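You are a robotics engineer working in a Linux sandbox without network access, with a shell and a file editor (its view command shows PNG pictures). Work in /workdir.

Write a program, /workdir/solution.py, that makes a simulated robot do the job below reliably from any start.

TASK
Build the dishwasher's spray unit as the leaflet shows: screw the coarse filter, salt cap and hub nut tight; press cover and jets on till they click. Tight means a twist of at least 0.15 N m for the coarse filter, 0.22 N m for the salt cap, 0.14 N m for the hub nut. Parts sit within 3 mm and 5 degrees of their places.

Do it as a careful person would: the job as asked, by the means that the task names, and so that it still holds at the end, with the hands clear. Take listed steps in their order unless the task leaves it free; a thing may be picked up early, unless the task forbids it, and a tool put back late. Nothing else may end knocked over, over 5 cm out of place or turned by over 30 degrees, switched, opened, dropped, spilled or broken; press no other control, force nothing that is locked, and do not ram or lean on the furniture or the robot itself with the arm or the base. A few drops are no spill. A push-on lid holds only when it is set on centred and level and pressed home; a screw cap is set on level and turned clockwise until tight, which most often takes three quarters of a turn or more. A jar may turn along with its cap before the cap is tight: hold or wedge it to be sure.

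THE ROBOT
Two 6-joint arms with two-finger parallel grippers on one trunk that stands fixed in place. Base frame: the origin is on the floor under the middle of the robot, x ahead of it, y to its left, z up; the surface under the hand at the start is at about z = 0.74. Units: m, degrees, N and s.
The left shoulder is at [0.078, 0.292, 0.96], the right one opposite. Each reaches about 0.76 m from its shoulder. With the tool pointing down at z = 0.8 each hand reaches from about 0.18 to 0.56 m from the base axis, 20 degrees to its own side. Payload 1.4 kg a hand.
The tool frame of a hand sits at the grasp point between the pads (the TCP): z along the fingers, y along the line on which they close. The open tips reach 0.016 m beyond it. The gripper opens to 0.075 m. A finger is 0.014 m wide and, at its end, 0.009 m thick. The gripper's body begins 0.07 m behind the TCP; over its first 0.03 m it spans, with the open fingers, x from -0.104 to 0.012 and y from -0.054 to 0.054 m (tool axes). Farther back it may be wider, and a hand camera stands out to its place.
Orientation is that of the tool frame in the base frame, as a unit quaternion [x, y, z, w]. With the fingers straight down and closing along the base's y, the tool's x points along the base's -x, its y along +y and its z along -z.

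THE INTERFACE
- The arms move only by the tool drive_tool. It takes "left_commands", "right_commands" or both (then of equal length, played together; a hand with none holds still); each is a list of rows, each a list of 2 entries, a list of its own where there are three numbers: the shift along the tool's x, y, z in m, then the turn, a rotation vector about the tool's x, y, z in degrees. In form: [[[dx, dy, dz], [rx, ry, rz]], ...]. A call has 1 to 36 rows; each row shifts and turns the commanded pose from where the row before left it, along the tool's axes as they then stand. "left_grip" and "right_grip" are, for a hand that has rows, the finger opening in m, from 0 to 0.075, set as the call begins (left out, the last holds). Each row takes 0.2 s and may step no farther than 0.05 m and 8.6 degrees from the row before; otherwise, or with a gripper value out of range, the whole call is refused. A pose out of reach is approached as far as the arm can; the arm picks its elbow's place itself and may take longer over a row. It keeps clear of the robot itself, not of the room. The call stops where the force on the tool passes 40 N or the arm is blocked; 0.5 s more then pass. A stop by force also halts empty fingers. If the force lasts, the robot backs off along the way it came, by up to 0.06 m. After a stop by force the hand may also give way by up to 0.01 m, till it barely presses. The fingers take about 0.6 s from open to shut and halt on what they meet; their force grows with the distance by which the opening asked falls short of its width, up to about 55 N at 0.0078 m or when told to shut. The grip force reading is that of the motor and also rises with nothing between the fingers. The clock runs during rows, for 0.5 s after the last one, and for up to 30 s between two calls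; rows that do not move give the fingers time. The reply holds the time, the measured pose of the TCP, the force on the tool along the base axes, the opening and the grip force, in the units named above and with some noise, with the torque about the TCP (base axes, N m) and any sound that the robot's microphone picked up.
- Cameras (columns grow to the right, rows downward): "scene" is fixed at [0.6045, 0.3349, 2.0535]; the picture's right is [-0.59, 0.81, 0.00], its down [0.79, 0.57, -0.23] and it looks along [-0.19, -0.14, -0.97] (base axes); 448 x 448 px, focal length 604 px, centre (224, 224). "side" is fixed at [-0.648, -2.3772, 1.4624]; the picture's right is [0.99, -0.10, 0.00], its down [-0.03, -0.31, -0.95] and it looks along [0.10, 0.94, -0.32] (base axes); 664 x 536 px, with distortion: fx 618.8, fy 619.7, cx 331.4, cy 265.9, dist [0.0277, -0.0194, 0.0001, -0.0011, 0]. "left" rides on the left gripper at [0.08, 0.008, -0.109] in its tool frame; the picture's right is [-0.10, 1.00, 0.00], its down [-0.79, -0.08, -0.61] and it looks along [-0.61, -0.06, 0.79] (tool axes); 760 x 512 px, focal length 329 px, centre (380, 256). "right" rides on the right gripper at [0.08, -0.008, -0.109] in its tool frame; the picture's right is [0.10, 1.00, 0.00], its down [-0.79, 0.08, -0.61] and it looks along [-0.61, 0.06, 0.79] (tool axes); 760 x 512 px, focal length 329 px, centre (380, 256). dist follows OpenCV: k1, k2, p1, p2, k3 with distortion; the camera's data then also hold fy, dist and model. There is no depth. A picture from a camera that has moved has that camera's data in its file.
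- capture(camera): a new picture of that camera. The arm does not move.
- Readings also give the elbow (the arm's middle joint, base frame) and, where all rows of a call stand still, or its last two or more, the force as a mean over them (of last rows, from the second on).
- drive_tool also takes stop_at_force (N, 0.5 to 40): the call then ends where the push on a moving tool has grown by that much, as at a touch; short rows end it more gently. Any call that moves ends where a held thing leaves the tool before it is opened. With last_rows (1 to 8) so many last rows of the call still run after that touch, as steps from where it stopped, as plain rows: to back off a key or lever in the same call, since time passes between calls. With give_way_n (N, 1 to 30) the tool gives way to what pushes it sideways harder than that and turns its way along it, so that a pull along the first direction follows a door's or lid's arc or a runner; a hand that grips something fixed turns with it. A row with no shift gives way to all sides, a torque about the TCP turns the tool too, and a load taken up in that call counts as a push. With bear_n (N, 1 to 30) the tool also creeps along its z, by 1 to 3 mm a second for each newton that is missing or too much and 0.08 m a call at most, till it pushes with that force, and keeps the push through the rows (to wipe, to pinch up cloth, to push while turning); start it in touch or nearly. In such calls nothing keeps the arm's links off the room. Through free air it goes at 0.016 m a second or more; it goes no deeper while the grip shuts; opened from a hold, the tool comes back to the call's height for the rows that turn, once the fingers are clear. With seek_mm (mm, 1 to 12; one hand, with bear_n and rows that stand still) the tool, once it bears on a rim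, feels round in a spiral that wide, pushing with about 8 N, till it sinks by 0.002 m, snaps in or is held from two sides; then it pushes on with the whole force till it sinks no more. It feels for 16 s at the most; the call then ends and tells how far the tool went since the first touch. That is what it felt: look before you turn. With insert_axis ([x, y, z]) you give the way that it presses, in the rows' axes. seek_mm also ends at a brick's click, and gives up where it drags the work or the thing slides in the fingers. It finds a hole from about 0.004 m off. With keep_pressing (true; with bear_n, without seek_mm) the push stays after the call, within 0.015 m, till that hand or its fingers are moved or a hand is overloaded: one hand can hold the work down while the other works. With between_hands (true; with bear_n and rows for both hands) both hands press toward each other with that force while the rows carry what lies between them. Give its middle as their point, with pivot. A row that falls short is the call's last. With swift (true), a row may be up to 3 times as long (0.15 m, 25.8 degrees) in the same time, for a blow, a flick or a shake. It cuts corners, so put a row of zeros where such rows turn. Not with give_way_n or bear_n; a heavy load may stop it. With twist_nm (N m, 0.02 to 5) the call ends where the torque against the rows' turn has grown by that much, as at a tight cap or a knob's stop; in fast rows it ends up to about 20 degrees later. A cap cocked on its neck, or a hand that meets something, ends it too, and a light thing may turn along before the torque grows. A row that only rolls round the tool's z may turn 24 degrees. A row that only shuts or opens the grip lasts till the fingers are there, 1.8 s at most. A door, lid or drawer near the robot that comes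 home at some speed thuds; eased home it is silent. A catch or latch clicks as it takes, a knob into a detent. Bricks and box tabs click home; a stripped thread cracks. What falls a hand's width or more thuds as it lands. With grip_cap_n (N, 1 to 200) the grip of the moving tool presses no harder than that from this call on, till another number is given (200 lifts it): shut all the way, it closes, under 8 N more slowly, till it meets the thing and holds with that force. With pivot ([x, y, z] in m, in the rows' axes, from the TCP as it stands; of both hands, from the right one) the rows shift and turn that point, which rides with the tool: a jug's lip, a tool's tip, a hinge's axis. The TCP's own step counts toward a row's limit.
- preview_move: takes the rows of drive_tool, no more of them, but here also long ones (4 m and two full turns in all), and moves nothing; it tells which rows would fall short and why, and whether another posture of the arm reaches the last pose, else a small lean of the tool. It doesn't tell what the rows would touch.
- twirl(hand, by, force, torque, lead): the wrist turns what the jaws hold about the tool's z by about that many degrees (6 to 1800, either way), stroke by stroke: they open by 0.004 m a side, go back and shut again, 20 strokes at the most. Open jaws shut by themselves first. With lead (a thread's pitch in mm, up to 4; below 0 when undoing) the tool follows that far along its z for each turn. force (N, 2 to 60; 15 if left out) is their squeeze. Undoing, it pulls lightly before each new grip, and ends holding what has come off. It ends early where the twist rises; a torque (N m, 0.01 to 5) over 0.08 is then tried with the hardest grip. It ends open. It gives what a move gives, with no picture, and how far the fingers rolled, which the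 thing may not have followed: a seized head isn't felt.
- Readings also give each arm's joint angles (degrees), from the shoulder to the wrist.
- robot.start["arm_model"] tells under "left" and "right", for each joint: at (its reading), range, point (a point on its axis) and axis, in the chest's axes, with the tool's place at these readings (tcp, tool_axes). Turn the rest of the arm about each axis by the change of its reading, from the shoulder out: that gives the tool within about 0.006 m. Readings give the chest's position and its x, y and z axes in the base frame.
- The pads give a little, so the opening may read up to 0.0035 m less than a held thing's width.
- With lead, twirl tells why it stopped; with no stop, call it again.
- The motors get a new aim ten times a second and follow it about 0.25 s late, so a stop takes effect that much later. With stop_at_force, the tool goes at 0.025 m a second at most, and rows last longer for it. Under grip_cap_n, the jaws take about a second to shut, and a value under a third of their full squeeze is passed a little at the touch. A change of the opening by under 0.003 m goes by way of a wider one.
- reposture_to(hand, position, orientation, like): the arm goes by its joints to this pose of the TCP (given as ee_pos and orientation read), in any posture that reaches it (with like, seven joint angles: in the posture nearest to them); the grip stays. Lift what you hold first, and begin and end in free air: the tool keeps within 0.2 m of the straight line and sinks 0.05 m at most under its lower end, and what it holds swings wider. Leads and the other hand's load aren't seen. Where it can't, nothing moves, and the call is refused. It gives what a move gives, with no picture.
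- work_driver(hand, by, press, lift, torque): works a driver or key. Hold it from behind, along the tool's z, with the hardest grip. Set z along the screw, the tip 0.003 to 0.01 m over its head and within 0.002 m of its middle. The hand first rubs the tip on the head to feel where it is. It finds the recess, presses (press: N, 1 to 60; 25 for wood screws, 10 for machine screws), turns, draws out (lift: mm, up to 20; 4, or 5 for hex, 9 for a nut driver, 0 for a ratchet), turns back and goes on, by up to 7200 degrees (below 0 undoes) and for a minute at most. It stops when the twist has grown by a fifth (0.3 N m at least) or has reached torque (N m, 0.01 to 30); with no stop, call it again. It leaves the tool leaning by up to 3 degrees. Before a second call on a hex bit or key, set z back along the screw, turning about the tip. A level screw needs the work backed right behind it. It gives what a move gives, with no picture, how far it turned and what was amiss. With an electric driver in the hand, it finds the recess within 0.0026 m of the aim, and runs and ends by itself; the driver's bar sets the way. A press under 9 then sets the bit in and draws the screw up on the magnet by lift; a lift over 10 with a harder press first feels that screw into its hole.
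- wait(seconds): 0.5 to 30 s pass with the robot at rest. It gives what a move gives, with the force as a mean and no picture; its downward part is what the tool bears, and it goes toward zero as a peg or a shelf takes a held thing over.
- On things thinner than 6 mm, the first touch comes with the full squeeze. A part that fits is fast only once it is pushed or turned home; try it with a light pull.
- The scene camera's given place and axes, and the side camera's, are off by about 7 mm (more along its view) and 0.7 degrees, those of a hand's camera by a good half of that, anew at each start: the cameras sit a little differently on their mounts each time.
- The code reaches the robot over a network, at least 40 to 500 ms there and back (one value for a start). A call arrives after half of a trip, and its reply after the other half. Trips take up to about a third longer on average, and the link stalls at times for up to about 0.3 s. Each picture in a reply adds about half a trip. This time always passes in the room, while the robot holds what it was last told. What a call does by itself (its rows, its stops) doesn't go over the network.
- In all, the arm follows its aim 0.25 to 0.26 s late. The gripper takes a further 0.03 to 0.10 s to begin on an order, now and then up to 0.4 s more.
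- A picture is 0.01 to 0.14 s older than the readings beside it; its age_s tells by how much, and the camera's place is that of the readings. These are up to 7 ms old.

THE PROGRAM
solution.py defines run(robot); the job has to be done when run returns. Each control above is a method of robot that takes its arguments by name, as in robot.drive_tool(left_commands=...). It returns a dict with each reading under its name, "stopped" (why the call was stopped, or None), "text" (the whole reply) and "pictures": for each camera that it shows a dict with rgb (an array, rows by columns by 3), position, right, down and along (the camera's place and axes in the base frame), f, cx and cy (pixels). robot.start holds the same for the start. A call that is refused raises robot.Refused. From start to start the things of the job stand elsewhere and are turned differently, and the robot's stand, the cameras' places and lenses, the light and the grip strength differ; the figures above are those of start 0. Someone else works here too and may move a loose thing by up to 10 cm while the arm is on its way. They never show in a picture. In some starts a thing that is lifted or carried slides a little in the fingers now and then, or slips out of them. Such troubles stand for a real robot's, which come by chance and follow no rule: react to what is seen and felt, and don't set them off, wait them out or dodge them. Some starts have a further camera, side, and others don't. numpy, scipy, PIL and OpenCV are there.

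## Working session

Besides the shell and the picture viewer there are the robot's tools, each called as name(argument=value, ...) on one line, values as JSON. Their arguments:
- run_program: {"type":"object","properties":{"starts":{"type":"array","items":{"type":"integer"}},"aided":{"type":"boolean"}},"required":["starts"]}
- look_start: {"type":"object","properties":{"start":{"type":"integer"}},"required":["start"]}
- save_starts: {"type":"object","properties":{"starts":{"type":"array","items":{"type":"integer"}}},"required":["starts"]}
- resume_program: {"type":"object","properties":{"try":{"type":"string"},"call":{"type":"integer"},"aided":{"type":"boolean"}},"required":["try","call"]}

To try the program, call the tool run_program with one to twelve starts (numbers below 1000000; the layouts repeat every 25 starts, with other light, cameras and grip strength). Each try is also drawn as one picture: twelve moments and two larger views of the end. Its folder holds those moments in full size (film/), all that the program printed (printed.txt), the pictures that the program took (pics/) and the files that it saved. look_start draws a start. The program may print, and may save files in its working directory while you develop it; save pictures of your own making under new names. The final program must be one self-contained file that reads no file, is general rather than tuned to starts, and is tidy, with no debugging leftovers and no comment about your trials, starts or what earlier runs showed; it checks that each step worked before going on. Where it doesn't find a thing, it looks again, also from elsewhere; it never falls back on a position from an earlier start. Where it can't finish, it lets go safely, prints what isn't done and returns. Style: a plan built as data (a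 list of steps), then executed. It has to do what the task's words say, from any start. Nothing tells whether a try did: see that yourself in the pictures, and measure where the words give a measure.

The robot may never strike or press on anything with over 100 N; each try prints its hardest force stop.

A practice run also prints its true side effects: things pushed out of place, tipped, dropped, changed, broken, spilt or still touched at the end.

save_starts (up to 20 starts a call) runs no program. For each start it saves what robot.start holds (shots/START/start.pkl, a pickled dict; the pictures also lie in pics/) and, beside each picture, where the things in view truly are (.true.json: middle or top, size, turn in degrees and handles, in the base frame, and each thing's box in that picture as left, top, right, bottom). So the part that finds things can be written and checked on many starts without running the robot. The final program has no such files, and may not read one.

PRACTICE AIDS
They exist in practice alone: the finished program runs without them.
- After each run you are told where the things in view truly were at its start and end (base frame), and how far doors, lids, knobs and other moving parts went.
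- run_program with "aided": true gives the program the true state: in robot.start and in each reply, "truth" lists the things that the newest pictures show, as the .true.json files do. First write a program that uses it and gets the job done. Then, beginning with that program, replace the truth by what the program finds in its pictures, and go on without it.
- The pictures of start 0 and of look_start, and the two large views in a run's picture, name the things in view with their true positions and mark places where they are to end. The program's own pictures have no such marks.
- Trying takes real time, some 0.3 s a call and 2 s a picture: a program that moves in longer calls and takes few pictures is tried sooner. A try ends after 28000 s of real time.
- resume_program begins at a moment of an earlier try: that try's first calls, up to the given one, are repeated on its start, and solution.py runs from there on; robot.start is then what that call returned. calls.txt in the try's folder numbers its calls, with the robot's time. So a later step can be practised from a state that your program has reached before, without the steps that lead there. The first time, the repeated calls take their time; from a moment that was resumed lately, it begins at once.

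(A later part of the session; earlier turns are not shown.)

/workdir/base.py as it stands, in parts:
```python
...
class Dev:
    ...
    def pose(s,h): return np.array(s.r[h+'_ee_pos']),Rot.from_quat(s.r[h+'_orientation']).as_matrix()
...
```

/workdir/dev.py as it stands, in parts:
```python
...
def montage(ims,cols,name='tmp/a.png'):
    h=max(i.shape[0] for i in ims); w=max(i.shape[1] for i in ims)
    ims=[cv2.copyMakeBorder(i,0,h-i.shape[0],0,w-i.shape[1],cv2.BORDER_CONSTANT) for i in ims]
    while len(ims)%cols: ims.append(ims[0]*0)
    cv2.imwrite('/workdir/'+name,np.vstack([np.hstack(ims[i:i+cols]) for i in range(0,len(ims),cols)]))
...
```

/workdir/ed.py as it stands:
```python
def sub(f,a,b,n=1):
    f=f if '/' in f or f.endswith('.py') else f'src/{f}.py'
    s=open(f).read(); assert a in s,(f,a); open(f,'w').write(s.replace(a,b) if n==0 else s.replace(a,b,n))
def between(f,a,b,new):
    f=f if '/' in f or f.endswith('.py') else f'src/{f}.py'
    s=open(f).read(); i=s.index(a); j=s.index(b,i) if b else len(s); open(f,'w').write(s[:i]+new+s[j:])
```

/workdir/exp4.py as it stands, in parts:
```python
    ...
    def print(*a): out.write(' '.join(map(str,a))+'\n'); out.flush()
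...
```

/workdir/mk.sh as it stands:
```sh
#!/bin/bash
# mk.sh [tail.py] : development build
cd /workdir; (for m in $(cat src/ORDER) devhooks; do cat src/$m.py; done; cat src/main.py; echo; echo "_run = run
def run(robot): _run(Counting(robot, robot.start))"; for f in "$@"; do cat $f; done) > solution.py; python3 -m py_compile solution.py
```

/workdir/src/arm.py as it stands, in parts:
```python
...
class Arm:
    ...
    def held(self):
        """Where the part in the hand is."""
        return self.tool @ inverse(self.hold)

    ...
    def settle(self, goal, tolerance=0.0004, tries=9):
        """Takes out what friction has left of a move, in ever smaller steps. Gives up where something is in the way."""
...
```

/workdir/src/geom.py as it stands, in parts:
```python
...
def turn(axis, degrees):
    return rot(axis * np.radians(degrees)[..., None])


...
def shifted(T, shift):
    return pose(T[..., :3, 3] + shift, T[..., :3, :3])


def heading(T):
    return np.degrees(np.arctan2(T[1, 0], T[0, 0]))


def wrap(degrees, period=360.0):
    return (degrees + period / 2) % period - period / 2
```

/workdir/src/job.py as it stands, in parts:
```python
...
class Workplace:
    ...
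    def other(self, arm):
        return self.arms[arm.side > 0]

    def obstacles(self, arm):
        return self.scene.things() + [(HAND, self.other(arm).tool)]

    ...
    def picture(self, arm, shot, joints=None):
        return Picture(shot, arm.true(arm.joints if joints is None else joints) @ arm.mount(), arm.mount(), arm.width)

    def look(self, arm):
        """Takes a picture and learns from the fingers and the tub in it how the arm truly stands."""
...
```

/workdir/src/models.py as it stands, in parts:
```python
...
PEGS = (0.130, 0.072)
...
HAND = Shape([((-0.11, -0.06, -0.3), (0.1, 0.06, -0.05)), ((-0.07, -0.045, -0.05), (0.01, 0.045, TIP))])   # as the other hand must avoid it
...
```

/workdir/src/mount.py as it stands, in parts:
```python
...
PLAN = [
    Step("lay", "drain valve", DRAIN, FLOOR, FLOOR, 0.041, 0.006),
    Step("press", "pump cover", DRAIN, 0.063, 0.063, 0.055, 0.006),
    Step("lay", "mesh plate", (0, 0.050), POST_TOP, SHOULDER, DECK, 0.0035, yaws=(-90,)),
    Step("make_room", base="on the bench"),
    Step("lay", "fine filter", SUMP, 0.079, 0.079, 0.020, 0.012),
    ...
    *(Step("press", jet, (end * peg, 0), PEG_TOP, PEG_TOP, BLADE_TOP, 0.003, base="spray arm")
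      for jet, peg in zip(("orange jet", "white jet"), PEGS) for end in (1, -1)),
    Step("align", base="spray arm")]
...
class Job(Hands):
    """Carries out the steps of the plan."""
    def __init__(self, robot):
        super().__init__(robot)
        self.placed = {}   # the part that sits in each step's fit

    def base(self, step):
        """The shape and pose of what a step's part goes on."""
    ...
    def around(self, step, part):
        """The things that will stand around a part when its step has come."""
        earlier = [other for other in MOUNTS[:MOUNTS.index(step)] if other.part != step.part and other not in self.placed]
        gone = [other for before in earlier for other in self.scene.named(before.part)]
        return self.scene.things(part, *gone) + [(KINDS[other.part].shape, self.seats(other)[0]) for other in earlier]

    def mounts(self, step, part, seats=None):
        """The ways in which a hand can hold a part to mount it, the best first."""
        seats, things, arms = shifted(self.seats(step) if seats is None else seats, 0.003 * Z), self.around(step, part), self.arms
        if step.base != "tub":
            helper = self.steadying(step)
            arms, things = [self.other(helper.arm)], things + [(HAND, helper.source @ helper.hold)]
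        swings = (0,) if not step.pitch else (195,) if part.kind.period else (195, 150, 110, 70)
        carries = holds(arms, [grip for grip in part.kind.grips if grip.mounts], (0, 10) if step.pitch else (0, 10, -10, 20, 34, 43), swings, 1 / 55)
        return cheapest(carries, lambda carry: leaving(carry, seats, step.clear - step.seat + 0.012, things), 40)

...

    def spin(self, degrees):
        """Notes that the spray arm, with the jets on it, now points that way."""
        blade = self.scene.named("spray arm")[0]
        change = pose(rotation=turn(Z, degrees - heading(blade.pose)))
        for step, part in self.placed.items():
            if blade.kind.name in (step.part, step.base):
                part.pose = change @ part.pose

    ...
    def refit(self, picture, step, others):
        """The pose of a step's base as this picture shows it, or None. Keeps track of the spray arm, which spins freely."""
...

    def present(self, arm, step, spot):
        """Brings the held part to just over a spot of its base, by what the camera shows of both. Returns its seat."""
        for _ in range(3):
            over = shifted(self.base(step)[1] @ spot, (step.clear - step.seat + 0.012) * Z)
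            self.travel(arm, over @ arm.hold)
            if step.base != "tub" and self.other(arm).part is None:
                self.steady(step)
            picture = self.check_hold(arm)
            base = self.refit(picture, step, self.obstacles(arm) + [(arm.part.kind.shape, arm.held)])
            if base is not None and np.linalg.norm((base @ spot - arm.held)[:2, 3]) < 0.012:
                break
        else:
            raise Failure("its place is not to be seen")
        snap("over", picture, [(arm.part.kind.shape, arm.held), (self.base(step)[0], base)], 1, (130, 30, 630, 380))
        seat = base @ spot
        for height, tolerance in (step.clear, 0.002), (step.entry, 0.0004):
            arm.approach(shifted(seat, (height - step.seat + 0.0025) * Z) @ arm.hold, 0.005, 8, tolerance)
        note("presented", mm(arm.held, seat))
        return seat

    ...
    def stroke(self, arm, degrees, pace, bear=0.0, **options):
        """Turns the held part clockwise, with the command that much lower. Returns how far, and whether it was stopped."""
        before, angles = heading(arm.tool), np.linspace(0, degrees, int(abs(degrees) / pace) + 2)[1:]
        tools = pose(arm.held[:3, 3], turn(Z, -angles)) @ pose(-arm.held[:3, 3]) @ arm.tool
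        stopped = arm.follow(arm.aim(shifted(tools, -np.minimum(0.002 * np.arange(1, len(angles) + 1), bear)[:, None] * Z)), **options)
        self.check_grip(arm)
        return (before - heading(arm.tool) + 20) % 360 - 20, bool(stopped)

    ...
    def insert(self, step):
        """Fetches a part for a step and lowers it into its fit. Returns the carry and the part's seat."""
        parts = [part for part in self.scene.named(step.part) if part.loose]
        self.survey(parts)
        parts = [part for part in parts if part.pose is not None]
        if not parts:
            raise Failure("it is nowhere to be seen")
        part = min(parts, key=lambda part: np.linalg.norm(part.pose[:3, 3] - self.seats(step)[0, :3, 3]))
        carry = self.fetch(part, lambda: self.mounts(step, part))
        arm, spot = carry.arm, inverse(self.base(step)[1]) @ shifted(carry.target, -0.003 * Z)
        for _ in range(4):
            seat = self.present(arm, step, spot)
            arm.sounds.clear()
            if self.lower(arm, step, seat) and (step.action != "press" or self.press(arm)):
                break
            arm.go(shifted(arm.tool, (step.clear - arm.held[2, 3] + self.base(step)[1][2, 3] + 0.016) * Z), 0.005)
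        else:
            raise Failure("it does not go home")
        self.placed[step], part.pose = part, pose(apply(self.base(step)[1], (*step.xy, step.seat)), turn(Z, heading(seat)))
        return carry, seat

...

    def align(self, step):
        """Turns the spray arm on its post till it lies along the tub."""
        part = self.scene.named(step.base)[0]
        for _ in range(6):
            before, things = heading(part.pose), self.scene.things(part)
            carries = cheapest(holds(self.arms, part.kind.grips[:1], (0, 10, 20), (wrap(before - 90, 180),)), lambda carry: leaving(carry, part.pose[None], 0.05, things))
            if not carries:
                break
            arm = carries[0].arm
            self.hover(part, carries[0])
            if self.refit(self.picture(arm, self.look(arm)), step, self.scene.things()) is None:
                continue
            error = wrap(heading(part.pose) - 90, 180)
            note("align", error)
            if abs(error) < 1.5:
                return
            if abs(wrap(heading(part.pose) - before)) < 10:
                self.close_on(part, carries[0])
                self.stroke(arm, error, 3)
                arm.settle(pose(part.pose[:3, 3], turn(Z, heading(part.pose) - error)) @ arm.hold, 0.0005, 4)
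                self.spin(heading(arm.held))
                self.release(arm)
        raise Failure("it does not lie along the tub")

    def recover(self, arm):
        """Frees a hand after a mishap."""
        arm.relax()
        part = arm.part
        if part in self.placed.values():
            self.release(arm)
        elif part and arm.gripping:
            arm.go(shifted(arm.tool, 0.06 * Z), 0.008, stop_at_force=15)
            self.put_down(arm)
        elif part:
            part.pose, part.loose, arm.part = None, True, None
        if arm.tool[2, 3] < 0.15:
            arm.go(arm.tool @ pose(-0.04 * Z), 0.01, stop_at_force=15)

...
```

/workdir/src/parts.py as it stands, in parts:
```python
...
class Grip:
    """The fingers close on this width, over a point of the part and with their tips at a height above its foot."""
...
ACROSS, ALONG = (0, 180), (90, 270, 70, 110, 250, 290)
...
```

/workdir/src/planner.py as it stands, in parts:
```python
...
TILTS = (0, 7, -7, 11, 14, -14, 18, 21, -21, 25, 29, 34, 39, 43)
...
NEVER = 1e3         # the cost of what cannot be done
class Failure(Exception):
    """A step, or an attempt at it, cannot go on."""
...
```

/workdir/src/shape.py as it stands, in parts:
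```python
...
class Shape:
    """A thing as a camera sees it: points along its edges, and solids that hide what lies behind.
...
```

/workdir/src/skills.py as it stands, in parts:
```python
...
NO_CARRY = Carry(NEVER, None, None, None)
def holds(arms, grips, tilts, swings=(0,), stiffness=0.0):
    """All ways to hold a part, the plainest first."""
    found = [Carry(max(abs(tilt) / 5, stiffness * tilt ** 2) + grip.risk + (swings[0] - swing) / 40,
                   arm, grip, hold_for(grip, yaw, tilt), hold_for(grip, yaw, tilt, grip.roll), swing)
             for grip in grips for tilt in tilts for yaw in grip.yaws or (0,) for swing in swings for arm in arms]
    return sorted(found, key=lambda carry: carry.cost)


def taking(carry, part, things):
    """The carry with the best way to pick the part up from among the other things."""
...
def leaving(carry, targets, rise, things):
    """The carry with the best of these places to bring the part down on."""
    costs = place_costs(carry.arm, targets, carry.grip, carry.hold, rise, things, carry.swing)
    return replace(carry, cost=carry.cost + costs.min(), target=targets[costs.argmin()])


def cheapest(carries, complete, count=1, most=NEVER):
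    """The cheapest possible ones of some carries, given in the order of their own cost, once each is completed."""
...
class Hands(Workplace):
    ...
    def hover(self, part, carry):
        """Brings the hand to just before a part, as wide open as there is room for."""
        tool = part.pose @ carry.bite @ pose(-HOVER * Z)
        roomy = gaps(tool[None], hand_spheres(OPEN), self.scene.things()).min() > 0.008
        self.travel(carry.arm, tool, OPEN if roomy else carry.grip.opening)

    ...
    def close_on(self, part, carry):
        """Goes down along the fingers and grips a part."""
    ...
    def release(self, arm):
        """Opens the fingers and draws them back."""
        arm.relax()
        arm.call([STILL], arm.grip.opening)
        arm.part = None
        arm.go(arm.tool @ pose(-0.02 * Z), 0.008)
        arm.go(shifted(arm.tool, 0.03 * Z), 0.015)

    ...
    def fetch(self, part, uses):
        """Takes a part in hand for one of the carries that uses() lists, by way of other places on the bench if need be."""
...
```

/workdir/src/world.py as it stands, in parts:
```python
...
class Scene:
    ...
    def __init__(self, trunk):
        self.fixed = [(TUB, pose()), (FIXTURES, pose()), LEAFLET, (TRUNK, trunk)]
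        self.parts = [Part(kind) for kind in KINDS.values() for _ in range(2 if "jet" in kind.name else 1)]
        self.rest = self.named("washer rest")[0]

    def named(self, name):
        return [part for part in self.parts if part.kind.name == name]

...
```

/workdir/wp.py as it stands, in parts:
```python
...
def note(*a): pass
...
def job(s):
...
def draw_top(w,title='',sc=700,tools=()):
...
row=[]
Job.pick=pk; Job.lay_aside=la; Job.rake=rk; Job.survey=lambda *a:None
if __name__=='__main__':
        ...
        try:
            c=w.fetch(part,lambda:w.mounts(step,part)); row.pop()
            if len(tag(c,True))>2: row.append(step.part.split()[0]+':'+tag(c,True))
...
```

```bash
cd /workdir; for s in 2 24 13 7; do echo "== $s"; cat runs/035_start$s/printed.txt; grep -h "TRIAL\|FAIL\|STOP\|align\|lost" runs/035_start$s/notes.txt | sed 's/  */ /g' | cut -c1-300; done
```

```text
== 2
[222 515s] align -84.7543326009179
[225 524s] align -84.40329297983487
[239 554s] align -0.31854126146726003
[248 570s] FAILURE the fingers met something beside it
[320 694s] TRIAL 0.13 0 FIRST [-0.3 0.1 7.4] P8[0.6 0.2 0.4] h[ 0.2 -0.6 0.3] P15![ 1.2 -0.2 -5.3] h[ 0.4 -0.8 3.1]
[337 722s] TRIAL 0.13 1 FIRST [-0. 0.3 7.4] go[ 0.6 -1.3 3.7] h[ 0.1 0.2 -0.1] c[-1. -0.6 3.4] h[0.2 0.2 0. ] c[-0.5 -0.5 3.3] h[0.2 0.2 0.1] P15![ 1.2 -0.7 -5.2] h[ 0.4 -0.3 3.3]
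[351 748s] TRIAL 0.13 2 FIRST [0.2 0.2 7.3] go[-0.3 0. 1.4] h[0.1 0. 0. ] c[ 0. -0.1 1.4] h[0.2 0. 0.2] c[-0.8 0.4 0.9] h[0.2 0. 0.3] P15![ 1.2 0.5 -6.4] h[-0.1 -0.2 4.5]
[366 768s] TRIAL 0.13 0 FIRST [-0.3 0. 7.5] P8[-0.7 1. -1.2] h[-0.1 -0.3 0.6] P15![ 0.6 -0.4 -6.4] h[-0.3 -0.3 2.6]
[413 852s] TRIAL -0.13 1 FIRST [-0. 0.3 7.4] go[-0.7 -0.7 4.1] h[-0. 0.1 -0. ] c[-0.2 0.7 3.5] h[-0. 0.1 0.3] c[-0.2 0.6 3.1] h[ 0.4 -0.1 0.5] P15![ 0.8 0.5 -7.8] h[ 1.2 -0.5 6.6]
[431 881s] TRIAL -0.13 2 FIRST [0.2 0. 7.1] go[-1. -0.6 1.1] h[0.2 0.2 0.1] c[-0.7 -0.1 0.7] h[0.5 0.1 0.4] c[-0.7 0.4 -0.3] h[0.7 0.1 0.9] P15![ 0.3 0.4 -5.8] h[ 1.1 -0.1 3. ]
[448 902s] TRIAL -0.13 0 FIRST [-0. 0.1 7. ] P8[-0.2 0.4 -2.7] h[0.8 0.1 1. ] P15![ 0.4 0.4 -8.3] h[1.1 0. 2.8]
[465 929s] TRIAL -0.13 1 FIRST [-0.1 0.2 7.1] go[-1.2 -0.6 1.5] h[0.1 0.4 0. ] c[-0.9 0.1 1.3] h[0.3 0.3 0.3] c[-0.7 0.2 1.1] h[0.4 0. 0.7] P15![-0.2 -1. -6.7] h[ 0.9 -0.2 3.5]
[516 1012s] TRIAL 0.072 2 FIRST [-0.3 -0.2 8. ] go[1.6 0.6 2.5] h[ 0.1 -0. -0. ] c[-0.3 -0.4 2.7] h[ 0.1 -0. 0.1] c[-0.4 -0.5 2.8] h[ 0.1 -0. 0.1] P15![ 2.5 0.5 -1.3] h[ 0.7 -0. 1.2]
[533 1035s] TRIAL 0.072 0 FIRST [-0. 0.1 6.9] P8[1.4 0.6 2.2] h[-0. -0.1 0.2] P15![ 2.8 0.9 -0.8] h[-0.1 0.1 0.9]
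[559 1073s] TRIAL 0.072 1 FIRST [0.6 0.4 6.6] go[-0.7 -0.2 3.8] h[-0. 0. 0.1] c[0.2 0. 3.9] h[-0. 0. 0.1] c[-1.2 -0.5 3.7] h[-0. 0.2 0.1] P15![ 1.5 0.1 -1.4] h[-0. 0. 0.5]
[580 1107s] TRIAL 0.072 2 FIRST [-0. 0.3 8. ] go[ 0.5 -0.1 3. ] h[0.1 0.1 0. ] c[0.7 0.1 2.9] h[0.1 0. 0. ] c[-0.4 -0.4 3. ] h[0.1 0. 0.1] P15![ 1.6 0.1 -2.5] h[-0.1 -0.2 0.7]
[653 1237s] TRIAL -0.072 0 FIRST [ 0.3 -0.1 7.4] P8[0.1 0.7 1.9] h[-0.1 0.1 -0. ] P15![ 0.3 0.4 -2.2] h[-0.2 0.4 2.5]
[665 1259s] TRIAL -0.072 1 FIRST [0.2 0.2 7. ] go[-0.7 0.8 2.8] h[-0.1 -0.2 0. ] c[-0.5 0.2 2.7] h[-0.1 -0.2 0.1] c[-0.6 0. 2.6] h[-0.1 -0.2 0.1] P15![ 0.1 -0.1 -3. ] h[-0.3 -0.2 1.8]
[680 1285s] TRIAL -0.072 2 FIRST [-0. -0. 7.2] go[-0.5 0. 1.1] h[ 0. -0.3 0. ] c[-0.4 0.3 0.9] h[-0. -0.2 0.2] c[-0.6 0.3 0.4] h[-0. -0.2 0.4] P15![ 0.2 1. -3.7] h[-0.2 0. 2.1]
[692 1301s] TRIAL -0.072 0 FIRST [ 0.2 -0.2 7.5] P8[0.2 0.6 0.5] h[ 0.3 0.1 -0.1] P15![-0.2 0.8 -2.6] h[0.4 0. 0.7]
[706 1326s] align 2.2879454884970585
[721 1345s] align -0.1002691270292928
== 24
[74 173s] FAILURE lay spray arm it is not where it was
[268 654s] align -0.04970343969678481
[336 780s] TRIAL 0.13 0 FIRST [0.3 0.4 7. ] P8[1.2 0.5 1.4] h[0.5 0.1 1.2] P15![ 1. 0.6 -6. ] h[ 0.4 -0.4 5.4]
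[352 811s] TRIAL 0.13 1 FIRST [-0. 0.1 7.3] go[-1.9 0.2 1.7] h[ 0. -0.2 0.2] c[-1.4 0.4 1.6] h[-0. -0.3 0.4] c[-0.9 -0.4 1.4] h[-0.2 -0.5 0.8] P15![-0.8 -0.1 -7.1] h[ 0. -0.6 3.7]
[366 840s] TRIAL 0.13 2 FIRST [ 0.1 -0.4 6.8] go[-1.1 0.2 0.9] h[ 0.3 -0.1 0.1] c[-0.9 -0.4 0.6] h[ 0.5 -0.1 0.8] c[-0.5 -0.5 0.2] h[ 0.6 -0.1 1.2] P15![-0.4 0.1 -7.3] h[ 0.9 -0.2 3.7]
[377 858s] TRIAL 0.13 0 FIRST [ 0.2 -0. 7.4] P8[-0. 0.3 -2.7] h[ 1.1 -0. 1.4] P15![ 0.4 0. -6.5] h[ 0.8 -0.2 3.1]
[432 971s] TRIAL -0.13 1 FIRST [0.1 0.3 7.3] go[-0.5 -0.6 3.3] h[ 0. -0. 0.] c[-1. -0.3 2.6] h[-0. -0. 0.1] c[-1. 0.1 2.6] h[-0. -0.1 0.1] P15![ 0.9 -1. -7.1] h[ 0. -0.4 4.2]
[463 1024s] TRIAL -0.13 2 FIRST [-0.4 -1. 7.6] go[-0.3 -0.6 1.4] h[ 0.2 -0.1 0.1] c[-1.2 0. 1.2] h[ 0.2 -0.2 0.3] c[-0.3 -0. 0.9] h[ 0.3 -0.2 0.4] P15![ 0.7 -0.6 -8.2] h[ 0.4 -0.4 4.3]
[486 1058s] TRIAL -0.13 0 FIRST [-0.6 -0. 8.7] P8[ 0.1 -0.4 0.4] h[-0.1 0.2 0.4] P15![ 0.9 -1.2 -8. ] h[0.1 0.2 4.8]
[501 1088s] TRIAL -0.13 1 FIRST [0. 0. 8.1] go[-0.1 -1.3 2. ] h[0. 0. 0.] c[-1.1 -0.3 2.5] h[ 0.1 -0.1 0.1] c[-0.3 -0.2 2.2] h[ 0.1 -0.1 0.1] P15![ 0.9 -0.7 -7. ] h[ 0.1 -0.4 3.5]
[553 1192s] TRIAL 0.072 2 FIRST [-0.1 -0.2 8. ] go[-1.3 0.3 2.3] h[ 0.1 -0. 0. ] c[-1.2 -0.6 2.3] h[0.1 0.1 0.1] c[-1. -0.2 2. ] h[0.2 0.1 0.4] P15![-0.2 -0.5 -1.6] h[ 0.2 -0.3 1.7]
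[565 1211s] TRIAL 0.072 0 FIRST [-0.2 -0.2 7.1] P8[-0.2 0.1 1.3] h[ 0.2 -0.2 0.2] P15![ 0.7 0.7 -1. ] h[-0. -0.2 0.5]
[587 1249s] TRIAL 0.072 1 FIRST [0.4 0.9 7.3] go[-0.3 -0.2 3.5] h[ 0.3 -0.1 0. ] c[-0.2 -0.6 3.4] h[ 0.2 -0.1 0. ] c[-0.4 -0.7 3.4] h[ 0.2 -0.1 0.1] P15![ 0.6 -0.4 -1.7] h[ 0.4 -0.1 0.3]
[599 1275s] TRIAL 0.072 2 FIRST [-0.4 -0. 7.5] go[-0.6 0.3 1.8] h[-0. -0.1 0.1] c[-0.6 -0.6 1.4] h[-0. 0. 0.3] c[-0.6 -0.3 1.2] h[ 0.1 -0.1 0.4] P15![ 0.3 -0.4 -1.9] h[ 0.1 -0.1 1.6]
[653 1375s] TRIAL -0.072 0 FIRST [ 0.2 -0.3 7.3] P8[-0.6 -0.9 3. ] h[0. 0.2 0. ] P15![-0.2 -0.6 -1.9] h[0.3 0.4 0.4]
[678 1417s] TRIAL -0.072 1 FIRST [-0.2 2.1 7.4] go[ 0.8 -0. 3.3] h[0.2 0.4 0.1] c[0.3 0.2 4.6] h[0.2 0.4 0.1] c[ 0.6 -0.3 3.9] h[0.2 0.4 0.1] P15![ 0.2 0.1 -2.4] h[0.5 0.4 0.8]
[699 1455s] TRIAL -0.072 2 FIRST [-0.2 0.4 8. ] go[0.6 0.3 1.6] h[ 0.2 0.3 -0. ] c[0.6 0.4 1.8] h[0.3 0.4 0.1] c[0.2 0.5 1.6] h[0.3 0.4 0.1] P15![-0.3 0.6 -3. ] h[0.5 0.4 0.6]
[722 1488s] TRIAL -0.072 0 FIRST [ 0.4 -0.7 5.4] P8[-0.2 -0.3 -0.3] h[ 0.6 0.8 -0. ] P15![-0.2 0.3 -2.8] h[0.6 0.8 0.3]
[736 1512s] align -0.1868556503331007
== 13
[229 530s] align -0.2675941074283088
[276 596s] TRIAL 0.13 0 FIRST [ 0.1 -0.3 7.4] P8[ 0.6 -0.3 -0.3] h[ 0.7 -0.4 2.4] P15![ 0.2 -0.5 -7.6] h[ 0.5 -0.4 6.3]
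[296 626s] TRIAL 0.13 1 FIRST [ 0.1 -0.2 7.4] go[-1. 0.3 2.3] h[0.2 0.1 0.1] c[-1. -0. 2.3] h[0.1 0.2 0.5] c[-0.6 -0.2 1.7] h[0.2 0.2 0.8] P15![-0.6 0.4 -5.7] h[-0.1 0. 3.8]
[315 654s] TRIAL 0.13 2 FIRST [0. 0.2 7.7] go[-1.6 -0.4 0.9] h[-0. 0.8 0.1] c[-1.4 0. -0.4] h[0.3 0.5 1.2] c[-1.1 0.8 -0.9] h[0.4 0.5 1.6] P15![-0.6 0.4 -5.5] h[0.6 0.4 2.9]
[329 672s] TRIAL 0.13 0 FIRST [-0.1 -0. 7.5] P8[-1.3 -0.1 -2.8] h[0.1 0.1 2.4] P15![-0.3 0.6 -5.8] h[-0. 0.3 3. ]
[410 806s] TRIAL -0.13 1 FIRST [0.9 0.5 5.5] go[-0.3 0.1 4.1] h[0. 0. 0.] c[-0.9 0.3 4. ] h[-0.1 0.1 0.1] c[-0.2 0.1 3.1] h[-0.1 0.1 0.2] P15![ 0. 0.4 -8. ] h[-0. -0.1 4.4]
[434 841s] TRIAL -0.13 2 FIRST [ 0.2 -0.1 8. ] go[-1.2 -0.4 1.1] h[ 0.1 -0.2 0.1] c[-0.3 -1. 1.4] h[ 0.1 -0.2 0.3] c[-0.4 -0.5 0.9] h[ 0.1 -0.3 0.4] P15![ 0.5 -1. -7.8] h[ 0.4 -0.2 3.6]
[455 867s] TRIAL -0.13 0 FIRST [0.4 0.1 7. ] P8[ 0.5 0.3 -0.5] h[ 0.2 -0.3 0.4] P15![ 0.4 -0. -7.7] h[ 0.6 -0.3 2.9]
[479 901s] TRIAL -0.13 1 FIRST [-0.1 -0. 8.4] go[-1.3 0.5 1.2] h[ 0.4 -0. -0. ] c[-0.3 0.5 1.5] h[ 0.4 -0.1 0.1] c[-0.8 1.1 1.1] h[ 0.3 -0.1 0.1] P15![-0. -0.2 -8.1] h[ 0.9 -0.4 2.9]
[493 928s] FAILURE it is not where it was
[555 1059s] TRIAL 0.072 2 FIRST [ 0.5 -0.2 7.3] go[0. 0. 2.4] h[0.1 0. 0.1] c[ 0. -0.9 1.9] h[0.1 0. 0.5] c[ 0. -0.4 1.6] h[0.2 0.3 0.9] P15![ 0.5 0.3 -2.9] h[0.7 0.2 5.1]
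[568 1076s] TRIAL 0.072 0 FIRST [-0.2 0.1 7.4] P8[-0.3 0.7 1.9] h[-0.2 -0.6 0.4] P15![-0.3 0.4 -1.6] h[-0.4 -0.5 1.3]
[582 1100s] TRIAL 0.072 1 FIRST [ 0.3 -0. 7.2] go[-0.5 0.4 2.8] h[ 0. -0.1 0. ] c[-0.5 -0. 2.7] h[-0. -0.1 0.2] c[-0.5 0.5 2.5] h[-0. -0.1 0.2] P15![ 0.1 0.7 -2.3] h[0.5 0. 1.5]
[601 1128s] TRIAL 0.072 2 FIRST [0.2 0.1 7.1] go[-0.5 -0.1 1.3] h[-0. 0. 0.1] c[-0.5 0.3 0.9] h[-0. 0.1 0.4] c[-0.6 -0.5 0.6] h[0.1 0. 0.5] P15![-0.5 0.4 -2.5] h[-0. 0.2 1.3]
[650 1211s] TRIAL -0.072 0 FIRST [-1.2 -0.4 9.6] P8[-0.7 -0.7 3.7] h[0. 0.9 0.1] P15![-0.8 -0.9 -1.3] h[0.2 1.1 0.3]
[674 1246s] TRIAL -0.072 1 FIRST [-0.3 0.4 7.2] go[-0.7 -1. 3.9] h[ 0.1 0. -0. ] c[-0.8 -1.1 4.2] h[0.1 0.1 0.1] c[0.3 1.1 4. ] h[0.1 0.1 0.1] P15![ 0.6 1.4 -1.6] h[0.2 0.1 0.4]
[690 1274s] TRIAL -0.072 2 FIRST [-0.2 0.3 7.5] go[-1. 0. 2.5] h[0.2 0. 0.1] c[-0.9 0.1 2.4] h[0.1 0.1 0.1] c[-1. 0.1 2.3] h[0.1 0.1 0.2] P15![-1.3 -1. -2.1] h[0.2 0.3 0.7]
[713 1301s] TRIAL -0.072 0 FIRST [ 2.2 -0.2 6.7] P8[-1. 0. 2.6] h[0.9 0.1 0.2] P15![-1. 0.2 -2.3] h[0.8 0.1 0.4]
[726 1322s] align -2.0825342268958735
[746 1344s] align -0.3030809631334819
== 7
[292 602s] align -0.1402693818435523
[377 730s] TRIAL 0.13 0 FIRST [-0.3 0.2 7.4] P8[0.6 0.5 0.2] h[-0.2 0.4 1.1] P15![ 0.6 -1. -7.2] h[0.6 0. 4.6]
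[393 756s] TRIAL 0.13 1 FIRST [ 0.2 -0.4 8.1] go[-0.8 -0.2 2.8] h[ 0. -0. -0.] c[-0.9 -0.7 2.4] h[0.1 0. 0.1] c[-0.6 -0.6 2.2] h[0.1 0. 0.3] P15![ 0.3 -1.4 -7.4] h[ 0.5 -0.2 4.5]
[413 784s] TRIAL 0.13 2 FIRST [ 0.2 -0.2 7.9] go[-1.8 0.8 1. ] h[ 0.1 -0.4 0.1] c[-1.6 -0.1 0.5] h[ 0.1 -0.4 0.5] c[-1.4 -0.1 0.2] h[ 0.2 -0.4 0.7] P15![-0.7 -0.1 -8.2] h[ 0.5 -0.5 5.5]
[435 809s] TRIAL 0.13 0 FIRST [ 0.7 -0.3 6.7] P8[-1.1 0.2 -1.1] h[0.1 0. 0.3] P15![-1.1 0.1 -6.9] h[-0. 0. 3.2]
[488 891s] TRIAL -0.13 1 FIRST [ 0.1 -0.1 7. ] go[ 0.1 -0.4 4.1] h[ 0.1 -0. 0.1] c[ 0.4 -0.4 4.2] h[0.2 0. 0.2] c[ 0.3 -0.5 4. ] h[0.3 0.2 0.4] P15![ 0.2 -0. -5.4] h[ 0.2 -0.1 4.1]
[506 919s] TRIAL -0.13 2 FIRST [0.1 0.1 7.5] go[-0.8 -0. 1.6] h[-0. 0.1 0.1] c[-1. -0.1 2. ] h[0.1 0.1 0.2] c[ 0.4 -0.8 1.7] h[0.1 0.1 0.3] P15![ 1.2 -0.6 -6.3] h[-0.5 -0.3 4. ]
[530 944s] TRIAL -0.13 0 FIRST [ 0.5 -0.8 8. ] P8[1. 0.4 0.7] h[-0. 0.3 0.4] P15![ 1. 0.1 -5.6] h[-0.1 0.1 3.7]
[556 978s] TRIAL -0.13 1 FIRST [-0.9 -0.4 9.2] go[-0.7 -0.7 3. ] h[ 0.1 -0.1 0.1] c[-0.6 -0.3 3.1] h[ 0.1 -0.2 0.2] c[-1.8 0.1 3.7] h[ 0.2 -0.1 0.2] P15![-0.2 -0.4 -6.9] h[-0.4 -0.3 3.8]
[588 1026s] FAILURE the fingers did not close on it
[592 1033s] FAILURE it is not where it was
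[647 1120s] TRIAL 0.072 2 FIRST [-0.1 -0.1 7.1] go[-2.3 -0.4 1.5] h[-0. 0.2 0. ] c[-2.4 0.5 1.8] h[-0. 0.2 0.2] c[-2.2 -0.5 1.4] h[0.1 0.1 0.2] P15![-3. -0.2 -3.4] h[0.1 0.2 2.2]
[657 1134s] TRIAL 0.072 0 FIRST [0.3 0.3 6.8] P8[-3.8 -0.7 0.5] h[-0.1 -0.3 0.3] P15![-4.8 0.4 -2.6] h[-1.1 -0.7 0.9]
[670 1156s] TRIAL 0.072 1 FIRST [-0.2 -0.2 7.9] go[-1.4 -0.1 2.2] h[-0.1 -0. -0. ] c[-1.6 -0.4 2.7] h[-0. -0.1 -0. ] c[-1.7 -0.1 2.4] h[-0. -0.1 0.1] P15![-2.9 -0. -2.9] h[-0.5 -0.3 1. ]
[683 1178s] TRIAL 0.072 2 FIRST [-0.1 0.1 7.1] go[-2.2 0.6 1.6] h[ 0. -0.1 -0. ] c[-2.5 -0.2 2.1] h[ 0. -0.1 0.1] c[-2.3 0.6 1.8] h[ 0. -0.1 0.1] P15![-3.1 1.3 -2.9] h[-0.3 0.2 1.2]
[754 1288s] TRIAL -0.072 0 FIRST [ 0.1 -0.5 7.4] P8[ 0.2 -0.1 2.1] h[-0.1 0.5 0. ] P15![ 0.5 0. -1.9] h[-0.1 0.6 0.8]
[778 1320s] TRIAL -0.072 1 FIRST [-0.7 -0.1 7. ] go[ 1.3 -0.3 3.8] h[ 0. 0.2 -0. ] c[ 1.2 -0.1 3.9] h[0. 0.3 0.1] c[ 0.2 -0.1 3.6] h[0.1 0.2 0.1] P15![ 1.2 0. -1.8] h[-0. 0.6 1.3]
[797 1349s] TRIAL -0.072 2 FIRST [-0.1 0.3 8.3] go[ 0.6 -0.4 2.1] h[ 0.2 -0. 0. ] c[ 0.4 -0.3 2.1] h[0.2 0.1 0.1] c[ 0.5 -0.4 2. ] h[ 0.2 -0. 0.2] P15![ 0.5 -0.3 -2.7] h[ 0.3 -0.1 1.6]
[814 1369s] TRIAL -0.072 0 FIRST [ 0.2 -0.2 7.5] P8[-0.7 -0.1 2.3] h[-0.1 0.2 0.2] P15![ 1.2 0.5 -2.1] h[0. 0.8 0.2]
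[827 1387s] align -0.4017803488213616
```

```bash
cd /workdir; cat > tmp/e.py <<'EOF'
from ed import *
between('mount','    def mounts(self, step, part, seats=None):','    def spin(self, degrees):','''    def mounts(self, step, part, seats=None, helper=NO_CARRY):
        """The ways in which a hand can hold a part to mount it, the best first; the helper is what the other hand does meanwhile."""
        seats, things = shifted(self.seats(step) if seats is None else seats, 0.003 * Z), self.around(step, part)
        things += [(HAND, helper.source @ helper.hold)] if helper.arm else []
        swings = (0,) if not step.pitch else (195,) if part.kind.period else (195, 150, 110, 70)
        carries = holds([arm for arm in self.arms if arm is not helper.arm], [grip for grip in part.kind.grips if grip.mounts],
                        (0, 10) if step.pitch else (0, 10, -10, 20, 34, 43), swings, 1 / 55)
        return cheapest(carries, lambda carry: leaving(carry, seats, step.clear - step.seat + 0.012, things), 40)

    def steadying(self, step, arm):
        """The best way for a hand to hold the spray arm at the end opposite a step's peg."""
        grips = [Grip(width, 0.003, ACROSS, (-np.sign(step.xy[0]) * x, 0), risk=risk) for x, width, risk in ((0.13, 0.027, 0), (0.105, 0.0315, 2))]
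        things = self.scene.things(self.blade) + [(Shape(tubes=[(*self.seats(step)[0, :2, 3], 0, 0.09, 0.19, 0.5)]), pose())]
        return (cheapest(holds([arm], grips, TILTS), lambda carry: taking(carry, self.blade, things)) or [NO_CARRY])[0]

    def pair(self, step, part):
        """The spray arm spins and rocks under a jet unless it is held. Turns it to where one hand can do that, and returns how."""
        now, least, best = heading(self.blade.pose), NEVER, (0, NO_CARRY)
        for change, arm in product((0, 180, 90, -90, 45, -45, 135, -135), self.arms):
            if least > 14 * bool(change):
                self.spin(now + change)
                helper = self.steadying(step, arm)
                cost = 8 * bool(change) + helper.cost + (self.mounts(step, part, helper=helper) or [NO_CARRY])[0].cost
                least, best = (cost, (change, helper)) if cost < least else (least, best)
        self.spin(now)
        note("pair", "%.1f" % least, best[0], best[1].arm and best[1].arm.hand)
        if best[0]:
            self.turn_blade(now + best[0], 360, 8)
        return best[1]

    def steady(self, step, arm):
        """Takes hold of the spray arm for a jet."""
        for _ in range(3):
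            carry, before = self.steadying(step, arm), heading(self.blade.pose)
            if carry.arm:
                self.hover(self.blade, carry)
                seen = self.refit(self.picture(arm, self.look(arm)), step, self.obstacles(arm))
                if seen is not None and abs(wrap(heading(self.blade.pose) - before)) < 6:
                    return self.close_on(self.blade, carry)
        raise Failure("the spray arm cannot be held")

''')
sub('mount','''        blade = self.scene.named("spray arm")[0]
        change = pose(rotation=turn(Z, degrees - heading(blade.pose)))
        for step, part in self.placed.items():
            if blade.kind.name in (step.part, step.base):''','''        change = pose(rotation=turn(Z, degrees - heading(self.blade.pose)))
        for step, part in self.placed.items():
            if "spray arm" in (step.part, step.base):''')
sub('mount','''        self.placed = {}   # the part that sits in each step's fit
''','''        self.placed = {}   # the part that sits in each step's fit
        self.blade = self.scene.named("spray arm")[0]
''')
sub('mount','def present(self, arm, step, spot):','def present(self, arm, step, spot, helper):')
sub('mount','''            if step.base != "tub" and self.other(arm).part is None:
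                self.steady(step)
''','''            if helper and not helper.part:
                self.steady(step, helper)
''')
sub('mount','''        carry = self.fetch(part, lambda: self.mounts(step, part))
''','''        helper = NO_CARRY if step.base == "tub" else self.pair(step, part)
        carry = self.fetch(part, lambda: self.mounts(step, part, helper=helper))
''')
sub('mount','seat = self.present(arm, step, spot)','seat = self.present(arm, step, spot, helper.arm)')
between('mount','    def align(self, step):','    def recover(self, arm):','''    def turn_blade(self, goal, period, tolerance):
        """Turns the spray arm on its post, by its hub, till it points that way."""
        blade = self.blade
        for _ in range(8):
            before, things = heading(blade.pose), self.scene.things(blade)
            swing = np.clip(wrap(before - goal, period), -95, 95)
            carries = cheapest(holds(self.arms, blade.kind.grips[:1], (0, 10, 20), (swing,)), lambda carry: leaving(carry, blade.pose[None], 0.05, things))
            if not carries:
                break
            arm = carries[0].arm
            self.hover(blade, carries[0])
            if self.refit(self.picture(arm, self.look(arm)), PLAN[-1], self.scene.things()) is None:
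                continue
            error = wrap(heading(blade.pose) - goal, period)
            note("align", error)
            if abs(error) < tolerance:
                return
            if abs(wrap(heading(blade.pose) - before)) < 10:
                swing += wrap(heading(blade.pose) - before)
                self.close_on(blade, carries[0])
                self.stroke(arm, swing, 3)
                arm.settle(pose(blade.pose[:3, 3], turn(Z, heading(blade.pose) - swing)) @ arm.hold, 0.0005, 4)
                self.spin(heading(arm.held))
                self.release(arm)
        raise Failure("the spray arm cannot be turned")

    def align(self, _):
        self.turn_blade(90, 180, 1.5)

''')
sub('mount','''for jet, peg in zip(("orange jet", "white jet"), PEGS) for end in (1, -1)),''','''for jet, peg, ends in zip(("orange jet", "white jet"), PEGS, ((1, -1), (-1, 1))) for end in ends),''')
sub('wp.py','''            c=w.fetch(part,lambda:w.mounts(step,part)); row.pop()''','''            h=NO_CARRY if step.base=='tub' else w.pair(step,part)
            if h.cost>8 and step.base!='tub': row.append('H%.0f'%h.cost)
            c=w.fetch(part,lambda:w.mounts(step,part,helper=h)); row.pop()''')
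sub('wp.py','Job.rake=rk;','Job.rake=rk; Job.turn_blade=lambda w,g,*a:(w.spin(g),row.append("TURN%.0f"%g));')
EOF
PYTHONPATH=. python3 tmp/e.py; ./mk.sh; (python3 wp.py 22 16 & SEED=1 python3 wp.py 3 5; wait); cat tmp/seed1.txt | cut -c1-200 | grep FAIL
```

```text
3 31s >pump:r11 [ >orange:r8 ] >fine:r13t43 >fine:l12t39 >coarse:l20h FAIL salt cap[  30. -300.] >bearing:r15 >spray:l18t39P >hub:r9 hub:L6t10 >orange:r7
5 24s >pump:l21r-15 [ ] >fine:r10t29 coarse:L7t10 salt:R6t10s150 >hub:r7 FAIL orange jet[-83.  47.]Traceback (most recent call last):
  File "/workdir/wp.py", line 48, in <module>
    h=NO_CARRY if step.base=='tub' else w.pair(step,part)
                                        ~~~~~~^^^^^^^^^^^
  File "src/mount.py", line 87, in pair
    now, least, best = heading(self.blade.pose), NEVER, (0, NO_CARRY)
                       ~~~~~~~^^^^^^^^^^^^^^^^^
  File "src/geom.py", line 77, in heading
    return np.degrees(np.arctan2(T[1, 0], T[0, 0]))
                                 ~^^^^^^
TypeError: 'NoneType' object is not subscriptable
Traceback (most recent call last):
  File "/workdir/wp.py", line 48, in <module>
    h=NO_CARRY if step.base=='tub' else w.pair(step,part)
                                        ~~~~~~^^^^^^^^^^^
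  File "src/mount.py", line 87, in pair
    now, least, best = heading(self.blade.pose), NEVER, (0, NO_CARRY)
                       ~~~~~~~^^^^^^^^^^^^^^^^^
  File "src/geom.py", line 77, in heading
    return np.degrees(np.arctan2(T[1, 0], T[0, 0]))
                                 ~^^^^^^
TypeError: 'NoneType' object is not subscriptable
```

```bash
cd /workdir; cat > tmp/e.py <<'EOF'
from ed import *
sub('mount','''        self.blade = self.scene.named("spray arm")[0]
''','')
sub('mount','self.blade','self.scene.blade',0)
sub('world','''        self.rest = self.named("washer rest")[0]''','''        self.rest, self.blade = self.named("washer rest")[0], self.named("spray arm")[0]''')
EOF
PYTHONPATH=. python3 tmp/e.py; ./mk.sh; (python3 wp.py 22 16 & SEED=1 python3 wp.py 3 5; wait)
cat > an46.py <<'EOF'
from wp import *
ims=[draw_top(job(s),str(s),1000) for s in (3,5)]; montage(ims,1)
for s in 3,5:
    w=job(s); print(s,np.round(w.calibration.place,3),[np.round(a.errors[:6],1) for a in w.arms])
EOF
SEED=1 python3 an46.py
```

```text
22 35s >pump:r15h >mesh:l19t39 mesh:L31t34W [ ] >coarse:r12 coarse:R6t10 salt:R6s70 >spray:r24t29P TURN180 >orange:r13 TURN360
3 39s >pump:r11 [ >orange:r8 ] >fine:r13t43 >fine:l12t39 >coarse:l20h FAIL salt cap[  30. -300.] >bearing:r15 >spray:l18t39P >hub:r9 hub:L6t10 >orange:r7 >white:r8
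16 28s >drain:r17t39 >pump:r23t39h pump:R27t34 [ >salt:l12 ] >fine:l14t43 coarse:L6t10 salt:L5t10 >bearing:r12 >spray:l15t34P >hub:r8 >white:r7
5 34s >pump:l21r-15 [ ] >fine:r10t29 coarse:L7t10 salt:R6t10s150 >hub:r7 FAIL orange jet[-83.  47.] >orange:l9 >white:l10 >white:r7
3 [0.46 0.09 0.  ] [array([ 0.2, -0.6, -0.7, -2.3, -0.2, -3.9]), array([ 0.4, -0.3,  0.3,  0.1, -1.1,  1. ])]
5 [0.36 0.14 0.  ] [array([-0.4,  0.1, -0.1, -0.6,  1.6,  1.4]), array([ 0.4, -0.1,  0.3, -2.2, -4. ,  0.6])]
```

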